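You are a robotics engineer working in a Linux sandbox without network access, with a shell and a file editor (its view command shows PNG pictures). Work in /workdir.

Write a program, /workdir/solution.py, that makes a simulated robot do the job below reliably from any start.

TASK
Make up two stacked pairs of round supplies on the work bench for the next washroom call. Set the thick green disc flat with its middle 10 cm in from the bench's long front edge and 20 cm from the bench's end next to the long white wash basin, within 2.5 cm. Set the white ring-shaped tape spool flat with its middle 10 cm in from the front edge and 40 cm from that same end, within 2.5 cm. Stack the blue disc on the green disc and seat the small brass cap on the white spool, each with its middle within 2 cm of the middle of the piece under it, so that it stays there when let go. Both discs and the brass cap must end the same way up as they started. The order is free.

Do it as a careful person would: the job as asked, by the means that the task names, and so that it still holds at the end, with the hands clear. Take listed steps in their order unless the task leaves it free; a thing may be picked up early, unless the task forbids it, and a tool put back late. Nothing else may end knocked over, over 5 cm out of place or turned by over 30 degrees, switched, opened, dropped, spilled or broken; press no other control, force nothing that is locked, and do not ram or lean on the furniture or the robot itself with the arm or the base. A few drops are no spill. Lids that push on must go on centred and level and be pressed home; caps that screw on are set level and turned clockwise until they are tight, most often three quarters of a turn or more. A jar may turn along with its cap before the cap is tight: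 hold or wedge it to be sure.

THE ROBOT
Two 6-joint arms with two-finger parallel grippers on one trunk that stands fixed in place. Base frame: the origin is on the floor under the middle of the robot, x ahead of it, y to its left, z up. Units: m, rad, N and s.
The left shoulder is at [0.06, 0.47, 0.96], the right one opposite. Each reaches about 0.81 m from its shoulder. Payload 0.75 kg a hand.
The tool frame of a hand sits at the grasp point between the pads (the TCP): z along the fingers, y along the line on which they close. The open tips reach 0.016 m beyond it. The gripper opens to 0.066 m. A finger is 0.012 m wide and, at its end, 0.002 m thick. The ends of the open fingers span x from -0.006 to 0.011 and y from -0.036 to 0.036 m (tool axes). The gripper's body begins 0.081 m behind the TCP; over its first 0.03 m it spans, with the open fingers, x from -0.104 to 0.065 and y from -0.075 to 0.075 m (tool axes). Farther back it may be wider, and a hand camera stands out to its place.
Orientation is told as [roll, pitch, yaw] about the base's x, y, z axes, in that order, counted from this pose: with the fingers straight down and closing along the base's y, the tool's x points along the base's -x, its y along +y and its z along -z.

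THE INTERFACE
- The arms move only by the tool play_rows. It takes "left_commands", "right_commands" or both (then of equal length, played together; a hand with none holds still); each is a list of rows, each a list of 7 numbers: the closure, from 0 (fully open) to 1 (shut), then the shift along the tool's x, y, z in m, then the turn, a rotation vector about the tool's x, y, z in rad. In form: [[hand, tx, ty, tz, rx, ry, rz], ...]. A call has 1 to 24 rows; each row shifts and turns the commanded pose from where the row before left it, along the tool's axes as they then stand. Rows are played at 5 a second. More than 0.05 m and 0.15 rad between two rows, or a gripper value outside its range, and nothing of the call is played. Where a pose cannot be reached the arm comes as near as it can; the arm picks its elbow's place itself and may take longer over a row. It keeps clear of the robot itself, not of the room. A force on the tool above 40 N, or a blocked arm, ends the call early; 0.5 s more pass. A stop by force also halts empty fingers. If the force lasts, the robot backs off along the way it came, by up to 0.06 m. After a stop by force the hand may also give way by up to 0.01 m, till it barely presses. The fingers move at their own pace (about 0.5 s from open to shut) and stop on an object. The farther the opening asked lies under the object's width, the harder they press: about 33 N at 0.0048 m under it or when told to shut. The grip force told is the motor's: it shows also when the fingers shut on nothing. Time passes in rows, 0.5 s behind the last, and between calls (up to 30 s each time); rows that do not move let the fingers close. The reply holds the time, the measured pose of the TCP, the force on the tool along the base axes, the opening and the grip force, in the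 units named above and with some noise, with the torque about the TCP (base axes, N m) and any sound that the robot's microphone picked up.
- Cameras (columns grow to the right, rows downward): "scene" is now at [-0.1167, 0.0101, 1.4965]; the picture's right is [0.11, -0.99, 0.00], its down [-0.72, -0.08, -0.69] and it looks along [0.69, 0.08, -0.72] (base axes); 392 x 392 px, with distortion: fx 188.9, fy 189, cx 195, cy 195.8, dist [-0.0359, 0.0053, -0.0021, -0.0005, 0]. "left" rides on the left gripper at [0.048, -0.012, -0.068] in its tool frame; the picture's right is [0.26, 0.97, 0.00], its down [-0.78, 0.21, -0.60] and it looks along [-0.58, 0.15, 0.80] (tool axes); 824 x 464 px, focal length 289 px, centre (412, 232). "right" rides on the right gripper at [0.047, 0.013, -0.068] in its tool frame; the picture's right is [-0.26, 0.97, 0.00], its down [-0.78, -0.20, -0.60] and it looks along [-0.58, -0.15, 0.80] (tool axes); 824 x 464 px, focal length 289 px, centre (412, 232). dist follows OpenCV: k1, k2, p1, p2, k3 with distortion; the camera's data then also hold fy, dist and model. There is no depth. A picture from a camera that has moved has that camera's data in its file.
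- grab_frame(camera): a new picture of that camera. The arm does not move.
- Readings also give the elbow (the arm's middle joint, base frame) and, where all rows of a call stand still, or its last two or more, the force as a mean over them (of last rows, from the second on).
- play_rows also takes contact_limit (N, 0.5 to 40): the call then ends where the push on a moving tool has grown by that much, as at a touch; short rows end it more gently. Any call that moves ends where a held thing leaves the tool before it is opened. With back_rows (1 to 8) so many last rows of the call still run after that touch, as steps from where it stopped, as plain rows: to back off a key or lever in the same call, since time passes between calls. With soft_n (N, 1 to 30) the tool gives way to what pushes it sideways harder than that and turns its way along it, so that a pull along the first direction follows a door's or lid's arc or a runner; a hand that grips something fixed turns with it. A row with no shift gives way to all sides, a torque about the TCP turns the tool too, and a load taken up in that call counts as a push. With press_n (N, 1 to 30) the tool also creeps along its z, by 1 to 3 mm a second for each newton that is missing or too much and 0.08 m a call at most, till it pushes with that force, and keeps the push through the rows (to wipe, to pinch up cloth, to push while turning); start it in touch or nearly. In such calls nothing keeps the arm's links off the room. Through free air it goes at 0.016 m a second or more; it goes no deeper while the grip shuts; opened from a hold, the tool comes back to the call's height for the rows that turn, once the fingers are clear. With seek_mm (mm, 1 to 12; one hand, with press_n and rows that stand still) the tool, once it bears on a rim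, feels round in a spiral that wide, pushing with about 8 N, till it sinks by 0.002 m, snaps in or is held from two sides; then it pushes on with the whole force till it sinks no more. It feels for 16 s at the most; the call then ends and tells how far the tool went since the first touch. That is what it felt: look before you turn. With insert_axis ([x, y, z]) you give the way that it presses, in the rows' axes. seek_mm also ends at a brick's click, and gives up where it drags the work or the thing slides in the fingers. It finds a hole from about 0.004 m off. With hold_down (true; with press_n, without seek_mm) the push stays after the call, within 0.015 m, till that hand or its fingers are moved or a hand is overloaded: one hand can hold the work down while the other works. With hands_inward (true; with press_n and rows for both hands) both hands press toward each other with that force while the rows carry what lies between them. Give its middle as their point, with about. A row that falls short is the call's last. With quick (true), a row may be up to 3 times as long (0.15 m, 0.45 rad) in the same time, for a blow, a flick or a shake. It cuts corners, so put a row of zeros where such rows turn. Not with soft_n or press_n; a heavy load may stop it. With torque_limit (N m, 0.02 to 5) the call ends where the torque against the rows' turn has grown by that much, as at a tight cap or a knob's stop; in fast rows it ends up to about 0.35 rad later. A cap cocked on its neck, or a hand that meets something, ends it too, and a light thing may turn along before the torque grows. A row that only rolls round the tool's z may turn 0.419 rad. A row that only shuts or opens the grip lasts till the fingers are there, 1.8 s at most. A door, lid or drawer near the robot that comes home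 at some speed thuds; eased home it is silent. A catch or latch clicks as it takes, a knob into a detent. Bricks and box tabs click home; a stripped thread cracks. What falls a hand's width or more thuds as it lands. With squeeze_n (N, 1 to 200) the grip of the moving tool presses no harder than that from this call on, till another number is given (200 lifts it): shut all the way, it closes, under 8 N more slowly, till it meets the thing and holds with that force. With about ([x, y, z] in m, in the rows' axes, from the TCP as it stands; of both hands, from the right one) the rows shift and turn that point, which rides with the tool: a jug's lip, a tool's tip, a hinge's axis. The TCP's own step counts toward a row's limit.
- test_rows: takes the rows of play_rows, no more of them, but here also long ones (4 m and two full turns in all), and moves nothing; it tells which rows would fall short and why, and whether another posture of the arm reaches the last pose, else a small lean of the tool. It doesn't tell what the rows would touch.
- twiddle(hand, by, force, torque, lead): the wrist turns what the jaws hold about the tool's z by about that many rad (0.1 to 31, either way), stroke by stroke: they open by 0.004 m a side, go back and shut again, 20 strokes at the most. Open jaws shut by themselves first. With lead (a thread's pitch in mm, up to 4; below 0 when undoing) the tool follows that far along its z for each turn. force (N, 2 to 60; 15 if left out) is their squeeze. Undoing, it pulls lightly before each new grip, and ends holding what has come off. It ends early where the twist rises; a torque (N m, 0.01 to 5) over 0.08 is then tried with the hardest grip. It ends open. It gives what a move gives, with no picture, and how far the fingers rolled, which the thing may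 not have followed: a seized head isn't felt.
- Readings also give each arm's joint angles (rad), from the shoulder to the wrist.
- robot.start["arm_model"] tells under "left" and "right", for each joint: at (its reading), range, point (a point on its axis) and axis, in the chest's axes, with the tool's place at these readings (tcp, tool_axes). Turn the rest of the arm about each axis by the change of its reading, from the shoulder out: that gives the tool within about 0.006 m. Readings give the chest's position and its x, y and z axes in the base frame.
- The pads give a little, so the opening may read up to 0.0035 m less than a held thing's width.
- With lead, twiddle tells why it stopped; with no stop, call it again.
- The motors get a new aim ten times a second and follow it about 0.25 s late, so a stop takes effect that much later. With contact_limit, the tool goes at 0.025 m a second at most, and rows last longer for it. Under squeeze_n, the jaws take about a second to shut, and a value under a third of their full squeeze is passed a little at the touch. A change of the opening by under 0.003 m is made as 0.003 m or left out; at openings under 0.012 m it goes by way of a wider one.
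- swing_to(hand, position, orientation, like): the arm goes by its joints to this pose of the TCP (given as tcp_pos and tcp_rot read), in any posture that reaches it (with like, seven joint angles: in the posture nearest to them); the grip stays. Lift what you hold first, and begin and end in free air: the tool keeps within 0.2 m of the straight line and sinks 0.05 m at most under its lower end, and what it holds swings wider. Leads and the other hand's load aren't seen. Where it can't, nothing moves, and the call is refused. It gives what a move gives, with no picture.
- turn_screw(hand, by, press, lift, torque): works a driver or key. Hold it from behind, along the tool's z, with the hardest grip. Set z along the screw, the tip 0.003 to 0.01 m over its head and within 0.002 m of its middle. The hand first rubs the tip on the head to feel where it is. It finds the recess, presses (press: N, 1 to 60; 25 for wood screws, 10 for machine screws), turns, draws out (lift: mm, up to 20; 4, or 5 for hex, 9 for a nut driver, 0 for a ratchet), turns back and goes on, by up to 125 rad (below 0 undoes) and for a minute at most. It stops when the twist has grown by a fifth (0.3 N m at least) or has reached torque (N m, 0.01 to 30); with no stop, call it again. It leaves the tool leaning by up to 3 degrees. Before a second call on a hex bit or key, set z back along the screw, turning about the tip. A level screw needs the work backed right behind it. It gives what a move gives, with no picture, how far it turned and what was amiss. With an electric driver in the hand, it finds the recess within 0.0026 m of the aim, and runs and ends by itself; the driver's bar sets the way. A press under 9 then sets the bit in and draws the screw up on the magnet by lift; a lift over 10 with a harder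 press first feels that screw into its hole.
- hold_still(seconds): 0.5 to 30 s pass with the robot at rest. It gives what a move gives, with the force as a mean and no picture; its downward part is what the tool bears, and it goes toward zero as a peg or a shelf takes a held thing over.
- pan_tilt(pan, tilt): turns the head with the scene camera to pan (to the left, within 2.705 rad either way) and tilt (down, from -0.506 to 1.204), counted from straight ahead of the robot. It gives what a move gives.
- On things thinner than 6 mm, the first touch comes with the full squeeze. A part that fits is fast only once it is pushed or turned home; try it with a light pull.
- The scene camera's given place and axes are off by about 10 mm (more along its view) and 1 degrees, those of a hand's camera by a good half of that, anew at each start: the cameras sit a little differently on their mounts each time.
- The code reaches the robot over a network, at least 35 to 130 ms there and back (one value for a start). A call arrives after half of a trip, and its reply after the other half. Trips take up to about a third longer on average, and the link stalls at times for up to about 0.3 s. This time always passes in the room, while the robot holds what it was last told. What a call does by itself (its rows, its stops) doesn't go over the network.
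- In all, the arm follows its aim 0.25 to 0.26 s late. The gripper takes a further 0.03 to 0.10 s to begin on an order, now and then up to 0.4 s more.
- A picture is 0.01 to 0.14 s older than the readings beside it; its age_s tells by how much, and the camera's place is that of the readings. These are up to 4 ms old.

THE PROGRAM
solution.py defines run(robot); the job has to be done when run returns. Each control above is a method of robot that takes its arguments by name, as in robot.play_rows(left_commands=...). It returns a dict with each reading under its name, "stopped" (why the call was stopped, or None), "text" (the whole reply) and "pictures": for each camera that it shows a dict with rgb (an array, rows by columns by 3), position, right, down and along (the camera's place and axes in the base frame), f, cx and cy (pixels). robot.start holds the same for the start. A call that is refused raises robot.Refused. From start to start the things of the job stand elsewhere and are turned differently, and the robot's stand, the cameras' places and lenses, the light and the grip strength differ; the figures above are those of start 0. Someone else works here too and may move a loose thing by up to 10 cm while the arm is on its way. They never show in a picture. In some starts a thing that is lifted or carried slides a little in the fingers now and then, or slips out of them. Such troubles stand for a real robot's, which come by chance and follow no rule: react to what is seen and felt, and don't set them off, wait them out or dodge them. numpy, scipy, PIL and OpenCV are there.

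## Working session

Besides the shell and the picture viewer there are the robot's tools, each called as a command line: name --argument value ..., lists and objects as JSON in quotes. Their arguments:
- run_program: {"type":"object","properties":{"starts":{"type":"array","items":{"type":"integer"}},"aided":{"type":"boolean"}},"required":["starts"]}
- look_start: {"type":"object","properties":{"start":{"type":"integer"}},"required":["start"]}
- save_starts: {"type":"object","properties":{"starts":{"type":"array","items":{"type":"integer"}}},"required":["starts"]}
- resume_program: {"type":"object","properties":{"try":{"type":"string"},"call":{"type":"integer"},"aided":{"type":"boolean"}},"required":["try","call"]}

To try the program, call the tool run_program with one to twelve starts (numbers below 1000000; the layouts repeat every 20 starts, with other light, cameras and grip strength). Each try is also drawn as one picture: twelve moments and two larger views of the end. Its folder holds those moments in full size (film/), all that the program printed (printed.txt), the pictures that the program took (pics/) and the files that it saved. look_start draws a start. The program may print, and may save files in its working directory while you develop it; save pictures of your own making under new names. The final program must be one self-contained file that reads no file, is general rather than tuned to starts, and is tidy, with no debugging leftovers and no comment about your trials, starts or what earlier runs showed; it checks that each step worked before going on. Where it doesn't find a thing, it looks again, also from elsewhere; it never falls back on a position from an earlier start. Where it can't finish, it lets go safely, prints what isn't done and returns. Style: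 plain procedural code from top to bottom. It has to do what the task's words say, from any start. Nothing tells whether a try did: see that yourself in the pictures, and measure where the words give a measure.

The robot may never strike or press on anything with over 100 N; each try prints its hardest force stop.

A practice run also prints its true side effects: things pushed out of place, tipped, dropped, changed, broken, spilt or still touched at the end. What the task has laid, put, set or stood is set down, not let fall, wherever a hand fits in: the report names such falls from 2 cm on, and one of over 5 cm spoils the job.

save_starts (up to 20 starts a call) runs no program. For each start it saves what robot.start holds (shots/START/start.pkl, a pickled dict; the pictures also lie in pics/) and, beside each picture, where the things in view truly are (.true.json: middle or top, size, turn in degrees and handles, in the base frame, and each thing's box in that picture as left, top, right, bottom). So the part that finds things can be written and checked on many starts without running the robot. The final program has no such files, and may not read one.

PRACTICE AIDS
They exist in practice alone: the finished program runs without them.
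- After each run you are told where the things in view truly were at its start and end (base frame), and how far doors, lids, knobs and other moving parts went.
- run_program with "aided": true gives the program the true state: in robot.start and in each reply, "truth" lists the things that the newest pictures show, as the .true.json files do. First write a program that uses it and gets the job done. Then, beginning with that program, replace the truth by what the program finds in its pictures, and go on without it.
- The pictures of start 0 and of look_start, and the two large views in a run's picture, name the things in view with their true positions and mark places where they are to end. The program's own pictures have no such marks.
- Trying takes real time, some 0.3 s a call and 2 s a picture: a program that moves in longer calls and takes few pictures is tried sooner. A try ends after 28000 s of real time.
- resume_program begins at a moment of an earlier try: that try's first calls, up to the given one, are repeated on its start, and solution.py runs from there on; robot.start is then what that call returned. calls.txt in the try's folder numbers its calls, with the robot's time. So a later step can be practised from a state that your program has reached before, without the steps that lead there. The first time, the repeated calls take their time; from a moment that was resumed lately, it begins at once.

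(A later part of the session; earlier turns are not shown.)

```bash
cd /workdir; awk '/SHOVED/{f=1} f' runs/027_start0/trace.txt | awk '/PLAN \(.blue/{g=1} g' | head -70 | cut -c1-250
```

```text
PLAN ('blue', 'left', array([710.3,  13.8, 869.4]), array([681.7,  34. , 869.4]), None, 'tilt 64 yaw -35 -20 cost 31.5')
  146.0 move l [666.2  44.8 955.6]  err [-1.6 -0.5  2.8] elb 0.93 j4 0.2 j5 0.22 F [-22.9, 12.2, 1.7] op 0.0645  
        opening 0.065 0.0645 0.1 [ 0.2 -0.2  0.4] 
        LOOK 18 l tw [ 1.4  0.1 -0.4] eye 0.99  |blue [712  17 870][ 6  8 10] 0.84 d4
  149.1 move l [666.2  44.8 955.6] trim err [ 0.5 -0.   1.2] elb 0.93 j4 -0.0 j5 0.21 F [-22.6, 16.1, 0.9] op 0.0645  
PLAN ('blue', 'left', array([711.6,  16.8, 870.3]), array([682.8,  36.8, 870.3]), None, 'tilt 60 yaw -35 -20 cost 43.6')
  154.2 move l [668.9  46.5 952.8] trim err [ 1.4  2.7 -1.2] elb 0.85 j4 0.0 j5 0.33 F [-25.9, 18.2, -1.0] op 0.0645  
        opening 0.065 0.0645 0.1 [0.3 0.  0.3] 
        LOOK 19 l tw [ 1.5 -0.1 -0.1] eye 0.99  |blue [711  16 869][5 7 9] 0.87 d4
      dq [ 238.7 -325.6   93.7] lag [ 8.9 10.9  8.4] rise [6.4 0.4 3.6] fall [45.7 17.2  9. ]
  159.2 move l [691.   29.5 907.8]  err [ 0.6 -0.   0.6] elb 0.53 j4 0.0 j5 0.42 F [-29.6, 20.9, 0.3] op 0.0645  
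        LOOK 20 l tw [ 1.5 -0.1  0.2] eye 0.99  |blue [711  14 870][ 5  5 10] 0.96 d3
      dq [  59.3 -126.2   33.9] lag [0. 0. 0.] rise [6.4 0.4 3.6] fall [45.7 17.2  9. ]
  161.1 move l [696.7  24.1 887.1]  err [ 1.1  0.2 29.4] elb 0.40 j4 0.0 j5 0.46 F [-12.1, 8.2, 0.0] op 0.0645 STOP stopped in row 6 (left hand): the force on the tool passed its limit a 
      dq [ -9.3 -34.7   6.1] lag [0. 0. 0.] rise [6.4 0.4 3.6] fall [45.7 17.2  9. ]
  162.6 move l [696.7  24.1 887.1]  err [ 3.8 -0.9 52.2] elb 0.36 j4 0.0 j5 0.47 F [-0.8, 0.7, 1.9] op 0.0645 STOP stopped in row 5 (left hand): the force on the tool passed its limit a 
      dq [  8.1  25.7 -29.7] lag [0. 0. 0.] rise [6.4 0.4 3.6] fall [45.7 17.2  9. ]
  164.9 move l [696.7  24.1 887.1]  err [ 3.3 -1.9 38.9] elb 0.39 j4 0.0 j5 0.44 F [15.5, -10.6, 1.4] op 0.0645 STOP stopped in row 8 (left hand): the force on the tool passed its limit a 
      dq [-13.3 -40.9  27.2] lag [0. 0. 0.] rise [6.4 0.4 3.6] fall [45.7 17.2  9. ]
  166.7 move l [696.7  24.1 887.1]  err [ 4.4 -2.5 64.1] elb 0.34 j4 0.0 j5 0.46 F [9.1, -6.8, 1.8] op 0.0645 STOP stopped in row 6 (left hand): the force on the tool passed its limit a 
      dq [  3.4  14.  -12.4] lag [0. 0. 0.] rise [6.4 0.4 3.6] fall [45.7 17.2  9. ]
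  168.8 move l [696.7  24.1 887.1]  err [ 4.7 -2.  56.9] elb 0.36 j4 0.0 j5 0.46 F [12.4, -8.8, 1.4] op 0.0645 STOP stopped in row 8 (left hand): the force on the tool passed its limit a 
      dq [ 3.7 14.8  4.5] lag [0. 0. 0.] rise [6.4 0.4 3.6] fall [45.7 17.2  9. ]
  170.9 move l [696.7  24.1 887.1]  err [ 2.5 -2.3 46.1] elb 0.37 j4 0.0 j5 0.46 F [13.2, -8.2, 1.2] op 0.0645 STOP stopped in row 8 (left hand): the force on the tool passed its limit a 
PRINT Note: the left hand stays 0.046 m off its way.
        opening 0.0865 0.0645 0.1 [ 0.   0.1 -0.1] 
      dq [-307.1  292.5  -15.3] lag [ 14.   18.6 -12.9] rise [6.4 0.4 3.6] fall [45.7 17.2  9. ]
  174.7 move l [ 677.3   37.8 1012.9] TOUCH [-23.2  17.6  97.9] err [-1.3  1.7 18.1] elb 0.67 j4 0.0 j5 0.44 F [30.3, -21.5, 1.3] op 0.0645  
        opening 0.066 0.0645 0.1 [-1.4  1.  -0.7] 
  180.4 move l [ 400.  240. 1100.]  err [-0.9  0.5  2.7] elb 1.63 j4 -0.1 j5 1.19 F [-10.4, 10.2, -7.8] op 0.0645  
        LOOK 21 l tw [ 2.3 -1.1  1.6] eye 0.99  |cap [579 266 864][-3 -2  4] 0.93 d9 |spool [599 138 864][-1 -2  4] 1.00 d9 |green [596 -61 864][-2  1  4] 0.97 d11
  183.2 move l [ 360.  380. 1120.]  err [-5.  -1.5  9.6] elb 1.77 j4 0.1 j5 1.39 F [5.6, -3.7, 3.5] op 0.0645  
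  185.8 move r [ 420. -220. 1060.]  err [ 1.   1.4 -1.7] elb 1.59 j4 -0.2 j5 1.17 F [-11.8, -9.9, -6.8] op 0.0659  
        LOOK 22 r tw [ 1.6  0.4 -3.3] eye 1.00  |cap [588 277 857][ 6  9 -3] 0.91 d15 |spool [600 137 862][ 0 -3  2] 0.99 d12 |green [599 -62 862][1 0 2] 0.62 d9
  189.1 move r [ 360. -380. 1120.]  err [-2.6  0.   3.9] elb 1.78 j4 -0.0 j5 1.37 F [10.9, 4.6, 7.2] op 0.0659  
  192.8 move l [ 440.  100. 1040.]  err [-2.5 -4.5 -5.3] elb 1.26 j4 -0.2 j5 1.15 F [-12.3, 15.7, -7.6] op 0.0645  
        LOOK 23 l tw [ 2.2 -1.8  1.4] eye 0.99  |cap [583 268 863][1 0 3] 0.91 d9 |blue [705   9 865][-1  0  5] 0.99 d10 |spool [600 139 864][ 0 -1  4] 1.00 d7 |green [598 -60 865][0 2 5] 0.83 d9
      dq [ 704.4 -879.2   36.6] lag [-2.7 35.6 -8. ] rise [-1.1  1.7 -4.8] fall [32.5 30.   3.9]
  197.0 move l [612.6  59.8 950.2]  err [ 2.   3.  -2.3] elb 0.37 j4 -0.4 j5 1.20 F [-21.4, 19.1, -2.3] op 0.0645  
        LOOK 24 l tw [ 1.6 -2.   1.6] eye 0.99  |blue [708   9 865][2 0 5] 0.98 d5 |spool [605 140 864][5 0 4] 0.96 d3
      dq [-62.8  23.9 174.8] lag [-17.5  68.4 -31.8] rise [-11.    5.7 -16.8] fall [29.2 42.  -0.1]
  200.2 move l [590.2  89.  951.4]  err [ 0.9  0.8 -1.5] elb 0.41 j4 0.1 j5 1.36 F [-3.2, 1.5, 1.6] op 0.0645  
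        LOOK 25 l tw [ 2.2 -0.8  2. ] eye 0.99  |blue [708   7 867][ 2 -2  7] 0.99 d6 |spool [604 137 866][ 4 -3  6] 0.97 d3 |green [601 -60 868][3 2 8] 0.78 d6
      dq [ 112.2  -87.9 -121.7] lag [21.7 -9.   7.4] rise [ 1.   1.7 -4.8] fall [33.2 30.   3.9]
  203.3 move l [623.4  79.5 950.2]  err [ 0.7 -0.2 -5. ] elb 0.29 j4 0.5 j5 1.26 F [-16.4, 6.4, 0.7] op 0.0645  
        LOOK 26 l tw [2.7 0.6 1.6] eye 0.99  |blue [713   5 871][ 7 -4 11] 0.93 d5 |green [603 -67 870][ 5 -5 10] 0.86 d6
PLAN ('blue', 'left', array([712.6,   5. , 870.7]), array([684.1,  25.3, 870.7]), None, 'tilt 64 yaw -35 -20 cost 38.5')
  210.4 move l [668.7  36.3 956.9]  err [ 2.7  1.3 -2.1] elb 0.88 j4 0.3 j5 0.21 F [-21.2, 13.4, 2.6] op 0.0645  
        opening 0.065 0.0645 0.0 [ 0.2 -0.3  0.5] 
        LOOK 27 l tw [ 1.3  0.1 -0.5] eye 0.99  |blue [712  17 870][ 6  8 10] 0.82 d3
  213.4 move l [668.7  36.3 956.9] trim err [1.3 0.9 1.8] elb 0.84 j4 0.0 j5 0.27 F [-19.8, 16.3, -0.5] op 0.0645  
PLAN ('blue', 'left', array([711.9,  17. , 870.4]), array([683.2,  37. , 870.4]), None, 'tilt 60 yaw -35 -20 cost 43.6')
  218.4 move l [669.2  46.7 952.9] trim err [2.5 1.8 1. ] elb 0.80 j4 -0.0 j5 0.39 F [-22.5, 14.0, -0.1] op 0.0645  
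        opening 0.065 0.0645 0.1 [0.3 0.2 0.1] 
        LOOK 28 l tw [ 1.5 -0.1  0.1] eye 0.99  |blue [711  15 869][5 6 9] 0.88 d4
      dq [ 215.5 -257.5   34.9] lag [ 3.  27.1 -0.9] rise [ 4.3 -0.2 -3.1] fall [34.3 24.4  2. ]
  223.2 move l [690.7  29.1 907.7]  err [-2.2 -1.  -1.6] elb 0.54 j4 0.0 j5 0.42 F [-30.2, 19.7, 1.0] op 0.0645  
        LOOK 29 l tw [ 1.5 -0.2  0.1] eye 0.99  |blue [711  14 869][5 5 9] 0.95 d3
      dq [  73.7 -126.2   26.7] lag [0. 0. 0.] rise [ 4.3 -0.2 -3.1] fall [34.3 24.4  2. ]
  225.5 move l [696.7  24.1 887. ]  err [-1.5 -1.2 17.3] elb 0.42 j4 0.0 j5 0.45 F [12.8, -10.1, 3.1] op 0.0645 STOP stopped in row 7 (left hand): the force on the tool passed its limit a 
      dq [-14.9 -83.7  33.6] lag [0. 0. 0.] rise [ 4.3 -0.2 -3.1] fall [34.3 24.4  2. ]
  227.0 move l [696.7  24.1 887. ]  err [ 3.9 -2.1 62.9] elb 0.34 j4 0.0 j5 0.48 F [-8.9, 5.5, 1.2] op 0.0645 STOP stopped in row 4 (left hand): the force on the tool passed its limit a 
      dq [  3.9  43.8 -34.8] lag [0. 0. 0.] rise [ 4.3 -0.2 -3.1] fall [34.3 24.4  2. ]
  229.3 move l [696.7  24.1 887. ]  err [ 2.8 -2.8 45.1] elb 0.38 j4 0.0 j5 0.45 F [21.5, -14.5, -2.6] op 0.0645 STOP stopped in row 9 (left hand): the force on the tool passed its limit a 
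      dq [-12.6 -42.2  26.6] lag [0. 0. 0.] rise [ 4.3 -0.2 -3.1] fall [34.3 24.4  2. ]
  231.1 move l [696.7  24.1 887. ]  err [ 3.4 -3.9 70.5] elb 0.33 j4 0.0 j5 0.48 F [12.7, -9.4, 0.9] op 0.0645 STOP stopped in row 6 (left hand): the force on the tool passed its limit a 
      dq [11.7 23.9 -7. ] lag [0. 0. 0.] rise [ 4.3 -0.2 -3.1] fall [34.3 24.4  2. ]
  233.7 move l [696.7  24.1 887. ]  err [ 5.   0.6 51.1] elb 0.36 j4 0.0 j5 0.46 F [15.0, -9.3, 0.7] op 0.0645 STOP stopped in row 10 (left hand): the force on the tool passed its limit  
      dq [-1.3 -5.4  2.2] lag [0. 0. 0.] rise [ 4.3 -0.2 -3.1] fall [34.3 24.4  2. ]
  235.8 move l [696.7  24.1 887. ]  err [ 2.8 -3.  54.3] elb 0.36 j4 0.0 j5 0.47 F [11.1, -9.2, 2.3] op 0.0645 STOP stopped in row 8 (left hand): the force on the tool passed its limit a 
```

```bash
cd /workdir; for s in 3 10 11; do echo == $s; awk '/SHOVED/{f=1} f' runs/027_start$s/trace.txt | grep "PLAN\|PRINT" | cut -c1-170; done; awk '/SHOVED/{f=1} f' runs/027_start3/trace.txt | awk '/PLAN \(.blue/{g=1} g' | head -40 | cut -c1-250
```

```text
== 3
PRINT SHOVED to [702.   -0.9 860.7] 0.796
PLAN ('blue', 'right', array([702. ,  -0.9, 860.7]), array([673.7, -21.5, 860.7]), None, 'tilt 64 yaw 36 21 cost 33.2')
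PRINT Note: the fingers missed the blue disc.
PLAN ('blue', 'left', array([715.3,   9.8, 860.4]), array([686.6,  29.9, 860.4]), None, 'tilt 64 yaw -35 -50 cost 51.2')
PRINT Note: the fingers missed the blue disc.
PLAN ('green', 'right', array([ 649. , -184.2,  862.1]), array([602.6, -62.1, 864.1]), None, 'tilt 35 yaw 26 37 cost 2.1')
PLAN ('spool', 'left', array([557.1, 406.9, 860.6]), array([604.9, 137.8, 864.1]), None, 'tilt 25 yaw -7 -31 cost 0.3')
PLAN ('spool', 'left', array([608. , 137.6, 860.4]), array([631.1, 237.5, 864.1]), None, 'tilt 25 yaw -31 -22 cost 0.4')
PLAN ('spool', 'left', array([634.3, 236.4, 861.2]), array([604.9, 137.8, 864.1]), None, 'tilt 25 yaw -22 -31 cost 0.4')
PLAN ('spool', 'left', array([605. , 136. , 860.4]), array([631.1, 237.5, 864.1]), None, 'tilt 25 yaw -31 -22 cost 0.3')
PLAN ('spool', 'left', array([631.9, 238. , 860.7]), array([604.9, 137.8, 864.1]), None, 'tilt 25 yaw -22 -31 cost 0.3')
PLAN ('spool', 'left', array([606. , 137.7, 860.2]), array([631.1, 237.5, 864.1]), None, 'tilt 25 yaw -31 -22 cost 0.3')
PLAN ('spool', 'left', array([634.8, 236.4, 861.1]), array([604.9, 137.8, 864.1]), None, 'tilt 25 yaw -22 -31 cost 0.4')
PLAN ('cap', 'left', array([552.5, 269.9, 858.6]), array([606.2, 138.8, 875.2]), 'spool', 'tilt 25 yaw -22 -31 cost 0.6')
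PLAN ('cap', 'left', array([609.2, 137.3, 874.3]), array([570.9, 218.2, 864.1]), None, 'tilt 30 yaw -31 -26 cost 0.7')
PLAN ('cap', 'left', array([572.6, 217.8, 857.9]), array([604.7, 138.7, 874.6]), 'spool', 'tilt 25 yaw -26 -31 cost 0.4')
PLAN ('cap', 'left', array([611.5, 136.5, 874. ]), array([650.9, 217.3, 864.1]), None, 'tilt 30 yaw -31 -23 cost 0.7')
PLAN ('cap', 'left', array([653.1, 215.5, 858.1]), array([607.2, 137.4, 874.1]), 'spool', 'tilt 30 yaw -23 -31 cost 0.7')
PLAN ('cap', 'left', array([608.5, 135.6, 872.2]), array([570.9, 218.2, 864.1]), None, 'tilt 30 yaw -31 -26 cost 0.7')
PLAN ('cap', 'left', array([573.6, 218.3, 857.8]), array([606.8, 137.5, 874.6]), 'spool', 'tilt 25 yaw -26 -31 cost 0.6')
PLAN ('green', 'right', array([605.8, -61.4, 861.4]), array([ 646.4, -162.7,  864.1]), None, 'tilt 35 yaw 37 28 cost 2.2')
PLAN ('green', 'right', array([ 647.8, -163.2,  861.2]), array([602.6, -62.1, 864.1]), None, 'tilt 35 yaw 28 37 cost 2.0')
PLAN None
PLAN ('green', 'right', array([604.4, -63.5, 863.2]), array([ 646.4, -162.7,  864.1]), None, 'tilt 35 yaw 37 28 cost 2.1')
PLAN ('green', 'right', array([ 648.5, -162.6,  861.2]), array([602.6, -62.1, 864.1]), None, 'tilt 35 yaw 28 37 cost 2.0')
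PLAN None
PLAN ('green', 'right', array([603.3, -63.2, 863. ]), array([ 646.4, -162.7,  864.1]), None, 'tilt 35 yaw 37 28 cost 2.1')
PLAN ('green', 'right', array([ 646.5, -162.7,  861.2]), array([602.6, -62.1, 864.1]), None, 'tilt 35 yaw 28 37 cost 1.9')
PLAN None
PLAN None
PRINT Not in place: blue disc.
== 10
PRINT SHOVED to [721.1 -29.6 862.1] 0.795
PLAN ('blue', 'right', array([721.1, -29.6, 862.1]), array([692. , -49. , 862.1]), None, 'tilt 64 yaw 34 19 cost 27.5')
PRINT Note: the right hand stays 0.011 m off its way.
PLAN ('blue', 'right', array([721.6, -31. , 863.6]), array([692.4, -50.3, 863.6]), None, 'tilt 64 yaw 34 19 cost 26.8')
PRINT Note: the fingers missed the blue disc.
PLAN ('green', 'right', array([ 629.8, -309.4,  863.2]), array([ 602.9, -157.7,  861.2]), None, 'tilt 25 yaw 16 30 cost 0.2')
PLAN ('green', 'right', array([ 604.8, -155.7,  861.5]), array([ 567. , -237.4,  861.2]), None, 'tilt 25 yaw 30 25 cost 0.2')
PRINT Note: the green disc slipped out of the right hand.
PLAN ('green', 'right', array([ 602.5, -156.5,  862.3]), array([ 567. , -237.4,  861.2]), None, 'tilt 25 yaw 30 25 cost 0.2')
PLAN ('green', 'right', array([ 566.7, -238.4,  861.9]), array([ 602.9, -157.7,  861.2]), None, 'tilt 25 yaw 25 30 cost 0.2')
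PLAN ('green', 'right', array([ 604.4, -156.8,  861.4]), array([ 567. , -237.4,  861.2]), None, 'tilt 25 yaw 30 25 cost 0.2')
PRINT Note: the green disc slipped out of the right hand.
PLAN ('green', 'right', array([ 567. , -243. ,  863.1]), array([ 602.9, -157.7,  861.2]), None, 'tilt 25 yaw 24 30 cost 0.2')
PLAN ('green', 'right', array([ 605.3, -157.7,  861.4]), array([ 567. , -237.4,  861.2]), None, 'tilt 25 yaw 30 25 cost 0.2')
PLAN ('green', 'right', array([ 568.6, -235.5,  862.3]), array([ 602.9, -157.7,  861.2]), None, 'tilt 25 yaw 25 30 cost 0.2')
PLAN ('green', 'right', array([ 604.3, -157.9,  861.5]), array([ 567. , -237.4,  861.2]), None, 'tilt 25 yaw 30 25 cost 0.2')
PLAN ('green', 'right', array([ 567.8, -238.8,  861.8]), array([ 602.9, -157.7,  861.2]), None, 'tilt 25 yaw 24 30 cost 0.2')
PLAN ('spool', 'left', array([558.6, 171. , 859.7]), array([604.9,  42.3, 861.2]), None, 'tilt 40 yaw -31 -38 cost 2.9')
PLAN ('cap', 'left', array([572.5,  94.8, 857.2]), array([608.3,  40.5, 876.9]), 'spool', 'tilt 40 yaw -36 -38 cost 3.5')
PLAN None
PLAN None
PRINT Not in place: blue disc.
== 11
PRINT SHOVED to [725.4  19.7 869.1] 0.803
PLAN ('green', 'right', array([ 539.1, -167.7,  865.1]), array([601.6, -53.8, 863.9]), None, 'tilt 35 yaw 32 38 cost 2.0')
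PLAN ('spool', 'left', array([579.7, 370.8, 864.5]), array([602.5, 146.2, 863.9]), None, 'tilt 25 yaw -11 -31 cost 0.2')
PLAN ('blue', 'left', array([725.4,  19.7, 869.1]), array([696.4,  39.3, 869.1]), None, 'tilt 64 yaw -34 -19 cost 51.6')
PRINT Note: the fingers missed the blue disc.
PLAN ('spool', 'left', array([606.1, 144.7, 866.2]), array([647.9, 226. , 863.9]), None, 'tilt 25 yaw -31 -23 cost 0.2')
PLAN ('spool', 'left', array([650.2, 225.2, 865.7]), array([602.5, 146.2, 863.9]), None, 'tilt 25 yaw -23 -31 cost 0.2')
PLAN ('spool', 'left', array([604.5, 145.8, 865.7]), array([647.9, 226. , 863.9]), None, 'tilt 25 yaw -31 -23 cost 0.2')
PLAN ('spool', 'left', array([650.6, 224.5, 865.5]), array([602.5, 146.2, 863.9]), None, 'tilt 25 yaw -23 -31 cost 0.2')
PLAN ('spool', 'left', array([603.4, 145.4, 865.5]), array([647.9, 226. , 863.9]), None, 'tilt 25 yaw -31 -23 cost 0.2')
PLAN ('spool', 'left', array([651.9, 227.3, 865.5]), array([602.5, 146.2, 863.9]), None, 'tilt 25 yaw -22 -31 cost 0.2')
PLAN ('cap', 'left', array([570.8, 279.3, 867.4]), array([604.1, 146.6, 879.9]), 'spool', 'tilt 25 yaw -20 -31 cost 0.2')
PLAN ('cap', 'left', array([605.6, 145.8, 879.5]), array([567.9, 226.4, 863.9]), None, 'tilt 25 yaw -31 -26 cost 0.2')
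PLAN ('cap', 'left', array([570.4, 226.1, 863.5]), array([604.4, 145.8, 879.6]), 'spool', 'tilt 25 yaw -26 -31 cost 0.2')
PLAN ('cap', 'left', array([605.5, 144.6, 878.9]), array([567.9, 226.4, 863.9]), None, 'tilt 25 yaw -31 -26 cost 0.2')
PLAN ('cap', 'left', array([573. , 225.1, 863.8]), array([604.4, 145.7, 879.8]), 'spool', 'tilt 25 yaw -26 -31 cost 0.2')
PLAN ('cap', 'left', array([605.5, 146.3, 880. ]), array([567.9, 226.4, 863.9]), None, 'tilt 25 yaw -31 -26 cost 0.2')
PLAN ('cap', 'left', array([571.1, 226.4, 863.7]), array([604.7, 145.7, 879.5]), 'spool', 'tilt 25 yaw -25 -31 cost 0.2')
PLAN None
PLAN ('green', 'right', array([609.5, -70.3, 862. ]), array([601.6, -53.8, 863.9]), None, 'tilt 35 yaw 36 38 cost 2.4')
PLAN ('blue', 'left', array([734.3,  24.8, 860.9]), array([705.1,  44.1, 860.9]), None, 'tilt 64 yaw -33 -18 cost 85.1')
PLAN None
PLAN ('green', 'right', array([608.7, -72. , 862.7]), array([601.6, -53.8, 863.9]), None, 'tilt 35 yaw 36 38 cost 2.5')
PLAN None
PLAN None
PRINT Not in place: blue disc.
PLAN ('blue', 'right', array([702. ,  -0.9, 860.7]), array([673.7, -21.5, 860.7]), None, 'tilt 64 yaw 36 21 cost 33.2')
   72.1 move l [ 360.  380. 1120.]  err [-9.5  2.2  8.1] elb 1.80 j4 -0.0 j5 1.37 F [8.1, -4.2, 2.6] op 0.0659  
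   77.4 move r [658.4 -32.7 946.9]  err [  1.4  -2.2 -15.9] elb 0.89 j4 0.2 j5 0.28 F [-24.9, -15.6, 0.9] op 0.0659  
   78.4 move r [658.4 -32.7 946.9]  err [  1.   -1.9 -17.1] elb 0.89 j4 0.2 j5 0.27 F [20.8, 11.4, -0.9] op 0.0659  
   79.4 move r [658.4 -32.7 946.9]  err [ -0.8  -0.1 -17.5] elb 0.90 j4 0.2 j5 0.27 F [26.4, 15.3, -3.3] op 0.0659  
   80.3 move r [658.4 -32.7 946.9]  err [  0.1  -0.7 -11. ] elb 0.90 j4 0.2 j5 0.27 F [13.0, 7.3, -5.5] op 0.0659  
        opening 0.065 0.0659 0.1 [0.1 0.2 0.8] 
        LOOK 6 r tw [ 1.9 -0.2 -1.6] eye 0.97  |blue [705   1 862][ 4 -1  2] 0.85 d3
      dq [ 241.6 -354.2  100.9] lag [22.3 14.8 -0.7] rise [22.8 -4.9 -1.6] fall [65.  13.   9.3]
   86.1 move r [684.6 -13.8 903.4]  err [-0.6 -0.4 -1.4] elb 0.54 j4 0.1 j5 0.37 F [-29.6, -21.3, 2.2] op 0.0659  
        LOOK 7 r tw [ 2.  -0.7 -1.6] eye 0.97  |blue [706   1 862][ 5 -1  2] 0.93 d2
      dq [  84.  -105.2   29.9] lag [ -4.9  70.7 -26. ] rise [ 10.8  -0.9 -13.6] fall [61.  25.   5.3]
   88.8 move r [689.6 -10.2 883. ]  err [-2.  -1.2 -1.5] elb 0.44 j4 0.1 j5 0.40 F [-12.5, -9.4, 4.7] op 0.0659  
        LOOK 8 r tw [ 1.9 -0.6 -1.5] eye 0.97  |blue [707   2 862][6 0 2] 0.92 d2
        opening 0 0.0029 0.1 [0.4 0.5 0.4] stopped in row 2 (right hand): the held thing left the tool; the commanded pose is now the measured one
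PRINT Note: the fingers missed the blue disc.
        opening 0.042 0.0418 0.0 [-0.2  0.3  0.7] 
      dq [-354.3  177.2  141.2] lag [ 15.7  31.1 -10.2] rise [ 10.8  -0.9 -13.6] fall [61.  25.   5.3]
   96.7 move r [ 666.7  -26.7 1013.9] TOUCH [-23.5 -19.4 161.7] err [-2.4 -3.3 30.4] elb 0.61 j4 0.0 j5 0.53 F [-0.3, -0.5, -8.9] op 0.0418  
        opening 0.066 0.0659 0.0 [-0.8 -1.2  0.2] 
  103.5 move l [ 400.  240. 1100.]  err [-6.9  2.5  5.9] elb 1.62 j4 -0.2 j5 1.23 F [-9.2, 9.2, -7.6] op 0.0659  
        LOOK 9 l tw [-2.6  0.1  1.6] eye 0.99  |cap [553 272 860][4 0 0] 0.96 d8 |spool [555 405 863][ 2 -2  3] 1.00 d8
  106.6 move l [ 360.  380. 1120.]  err [-4.2  1.9  3.1] elb 1.79 j4 -0.0 j5 1.38 F [10.7, -5.5, 7.9] op 0.0659  
  109.3 move r [ 420. -220. 1060.]  err [0.6 1.4 8.6] elb 1.57 j4 -0.2 j5 1.19 F [-11.1, -9.8, -6.8] op 0.0659  
        LOOK 10 r tw [ 0.8 -0.5 -2.3] eye 0.97  |blue [713   7 861][-2 -5  1] 0.50 d12 |green [ 644 -185  863][-1 -3  3] 0.97 d8
  113.0 move r [ 360. -380. 1120.]  err [-7.2 -1.9  9.4] elb 1.77 j4 -0.0 j5 1.40 F [11.4, 4.5, 6.5] op 0.0659  
      dq [ 1422.3 -1398.   -181.5] lag [-24.7  38.  -16.9] rise [-18.3  -2.  -11.9] fall [11.4 29.4 -1.7]
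  118.6 move l [613.6  65.8 946.8]  err [-0.1 -0.3  3.8] elb 0.38 j4 -0.5 j5 1.21 F [5.3, -5.3, 3.6] op 0.0659  
        LOOK 11 l tw [-2.8 -0.2  1.1] eye 0.99  |blue [717  14 863][2 2 3] 0.95 d5
      dq [-49.2 -18.1 198.8] lag [-24.1  32.5 -16.3] rise [-21.8  -1.3 -14.5] fall [10.2 31.3 -2.6]
  121.7 move l [590.8  95.  947.9]  err [-0.1 -1.   3. ] elb 0.38 j4 -0.0 j5 1.40 F [-15.4, 9.3, -1.4] op 0.0659  
        LOOK 12 l tw [-2.6 -0.1  2. ] eye 0.99  |blue [716  13 863][1 1 3] 0.98 d6
      dq [  50.8   13.2 -157.3] lag [-25.7  45.4 -16.4] rise [-24.1   1.5 -15.7] fall [ 9.4 39.7 -3. ]
  124.8 move l [620.1  84.7 946.8]  err [-1.3  0.3 -2.6] elb 0.39 j4 0.5 j5 1.25 F [-26.3, 13.4, -3.5] op 0.0659  
        LOOK 13 l tw [-2.1  0.6  2.5] eye 0.99  |blue [715  10 860][ 0 -2  0] 0.96 d5 |green [ 650 -195  857][  5 -13  -3] 0.81 d10
PLAN ('blue', 'left', array([715.3,   9.8, 860.4]), array([686.6,  29.9, 860.4]), None, 'tilt 64 yaw -35 -50 cost 51.2')
  132.6 move l [671.1  40.8 946.6]  err [ 2.2 -2.1  1.1] elb 0.82 j4 0.1 j5 0.28 F [-25.9, 16.6, 1.2] op 0.0659  
        opening 0.065 0.0659 0.1 [ 0.2 -0.2  0.5] 
        LOOK 14 l tw [-3.   0.4  1.4] eye 0.99  |blue [714  10 862][-1 -2  2] 0.73 d4
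      dq [ 222.5 -294.7   87.3] lag [-17.4  31.1 -12.9] rise [-16.6  -1.9 -12.9] fall [11.9 29.7  5.6]
```

```bash
cd /workdir; cat > dev/an28.py <<'E'
import glob,re,numpy as np
rows=[]
for f in sorted(glob.glob('/workdir/runs/0*/trace.txt')):
    L=open(f).read().split('\n');last={}
    for i,l in enumerate(L):
        m=re.search(r'([\d.]+) move (\w) .*elb ([\d.]+) .*F \[(.*?)\]',l)
        if not m: continue
        h=m.group(2);e=float(m.group(3));F=np.linalg.norm(eval(m.group(4)))
        d=re.search(r'dq \[(.*?)\]',L[i-1])
        if d and h in last:
            dq=np.array(d.group(1).split(),float)
            rows.append((f.split('/')[3],h,last[h][0],e,dq[0],dq[1],'force on the tool' in l,F,last[h][1]))
        last[h]=(e,'force on the tool' in l)
def cls(r):
    if r[8]: return 'after stop'
    if r[5]>-30: return 'no extension'
    return ('from>1.2' if r[2]>1.2 else 'from .7-1.2' if r[2]>.7 else 'from<.7')+(' to>.6' if r[3]>.6 else ' to .48-.6' if r[3]>.48 else ' to<.48')+(' sh+' if r[4]>5 else ' sh-')
import collections
C=collections.defaultdict(list)
for r in rows: C[cls(r)].append(r)
for k in sorted(C): print(k,len(C[k]),'stops',sum(r[6] for r in C[k]),'F med %.0f max %.0f'%(np.median([r[7] for r in C[k]]),max(r[7] for r in C[k])))
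for k in sorted(C):
    if k!='after stop':
        for r in C[k]:
            if r[6]: print(k,r[:6])
E
python3 dev/an28.py
```

```text
after stop 78 stops 51 F med 19 max 38
from .7-1.2 to .48-.6 sh+ 69 stops 0 F med 34 max 38
from .7-1.2 to .48-.6 sh- 4 stops 0 F med 18 max 22
from .7-1.2 to<.48 sh+ 86 stops 0 F med 26 max 35
from .7-1.2 to<.48 sh- 3 stops 0 F med 27 max 35
from .7-1.2 to>.6 sh+ 104 stops 0 F med 32 max 38
from .7-1.2 to>.6 sh- 48 stops 0 F med 10 max 32
from<.7 to .48-.6 sh+ 6 stops 0 F med 25 max 35
from<.7 to .48-.6 sh- 14 stops 0 F med 10 max 32
from<.7 to<.48 sh+ 71 stops 13 F med 24 max 38
from<.7 to<.48 sh- 78 stops 0 F med 17 max 39
from<.7 to>.6 sh- 7 stops 0 F med 10 max 34
from>1.2 to .48-.6 sh+ 9 stops 0 F med 34 max 35
from>1.2 to<.48 sh+ 71 stops 0 F med 27 max 36
from>1.2 to>.6 sh+ 25 stops 0 F med 32 max 36
no extension 430 stops 25 F med 24 max 40
from<.7 to<.48 sh+ ('023_start13', 'l', 0.51, 0.41, np.float64(61.1), np.float64(-102.9))
from<.7 to<.48 sh+ ('027_start0', 'l', 0.53, 0.4, np.float64(59.3), np.float64(-126.2))
from<.7 to<.48 sh+ ('027_start0', 'l', 0.54, 0.42, np.float64(73.7), np.float64(-126.2))
from<.7 to<.48 sh+ ('027_start0', 'l', 0.55, 0.43, np.float64(75.1), np.float64(-113.9))
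from<.7 to<.48 sh+ ('027_start0', 'l', 0.54, 0.43, np.float64(58.2), np.float64(-104.8))
from<.7 to<.48 sh+ ('027_start0', 'l', 0.54, 0.42, np.float64(78.4), np.float64(-122.8))
from<.7 to<.48 sh+ ('027_start0', 'l', 0.55, 0.41, np.float64(78.1), np.float64(-142.1))
from<.7 to<.48 sh+ ('027_start0', 'l', 0.5, 0.39, np.float64(43.3), np.float64(-112.4))
from<.7 to<.48 sh+ ('027_start0', 'l', 0.55, 0.41, np.float64(73.1), np.float64(-126.7))
from<.7 to<.48 sh+ ('027_start0', 'l', 0.53, 0.4, np.float64(58.6), np.float64(-126.1))
from<.7 to<.48 sh+ ('027_start0', 'l', 0.53, 0.42, np.float64(68.0), np.float64(-112.2))
from<.7 to<.48 sh+ ('027_start0', 'l', 0.53, 0.39, np.float64(61.6), np.float64(-141.0))
from<.7 to<.48 sh+ ('027_start11', 'l', 0.53, 0.44, np.float64(54.1), np.float64(-83.3))
no extension ('009_start8', 'r', 0.45, 0.48, np.float64(-24.0), np.float64(29.0))
no extension ('010_start1', 'r', 0.59, 0.63, np.float64(-1.4), np.float64(37.9))
no extension ('011_start28', 'r', 0.45, 0.49, np.float64(-22.0), np.float64(39.8))
no extension ('011_start28', 'r', 0.46, 0.53, np.float64(-36.0), np.float64(63.5))
no extension ('017_start17', 'r', 0.67, 0.68, np.float64(-9.6), np.float64(6.8))
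no extension ('017_start17', 'r', 0.63, 0.68, np.float64(-35.9), np.float64(41.5))
no extension ('017_start8', 'r', 0.6, 0.63, np.float64(-3.9), np.float64(25.0))
no extension ('018_start17', 'l', 0.38, 0.53, np.float64(-78.6), np.float64(132.8))
no extension ('019_start14', 'l', 0.34, 0.34, np.float64(-19.6), np.float64(35.7))
no extension ('019_start14', 'l', 0.4, 0.39, np.float64(16.3), np.float64(-3.2))
no extension ('019_start14', 'l', 0.4, 0.42, np.float64(-0.5), np.float64(18.9))
no extension ('021_start1', 'r', 0.42, 0.56, np.float64(-77.0), np.float64(148.9))
no extension ('024_start17', 'r', 0.46, 0.51, np.float64(-49.6), np.float64(52.7))
no extension ('024_start17', 'r', 0.45, 0.52, np.float64(-45.6), np.float64(68.4))
no extension ('027_start0', 'l', 0.38, 0.36, np.float64(-2.9), np.float64(-26.3))
no extension ('027_start0', 'l', 0.42, 0.4, np.float64(-2.2), np.float64(-25.5))
no extension ('027_start0', 'l', 0.55, 0.64, np.float64(-53.4), np.float64(93.7))
no extension ('027_start0', 'l', 0.43, 0.41, np.float64(-1.3), np.float64(-20.6))
no extension ('027_start11', 'l', 0.54, 0.56, np.float64(-16.9), np.float64(17.1))
no extension ('027_start11', 'l', 0.51, 0.56, np.float64(-26.2), np.float64(54.2))
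no extension ('027_start11', 'l', 0.54, 0.56, np.float64(-19.6), np.float64(25.5))
no extension ('027_start17', 'r', 0.67, 0.68, np.float64(-31.9), np.float64(38.2))
no extension ('027_start3', 'l', 0.48, 0.5, np.float64(-15.9), np.float64(22.5))
no extension ('027_start9', 'l', 0.41, 0.52, np.float64(-101.1), np.float64(129.2))
no extension ('027_start9', 'l', 0.52, 0.57, np.float64(-38.4), np.float64(51.1))
```

```bash
cd /workdir; grep -n "limit" runs/027_start0/calls.txt | head -8 | cut -c1-420; sed -n 88,100p runs/027_start0/calls.txt | cut -c1-300
```

```text
88 164.9 s play_rows
89 166.7 s play_rows
90 168.8 s play_rows
91 170.9 s play_rows
92 172.3 s play_rows
93 174.7 s play_rows
94 176.8 s swing_to
95 178.2 s play_rows
96 180.4 s play_rows
97 180.4 s grab_frame
98 183.2 s play_rows
99 185.8 s play_rows
100 185.8 s grab_frame
```

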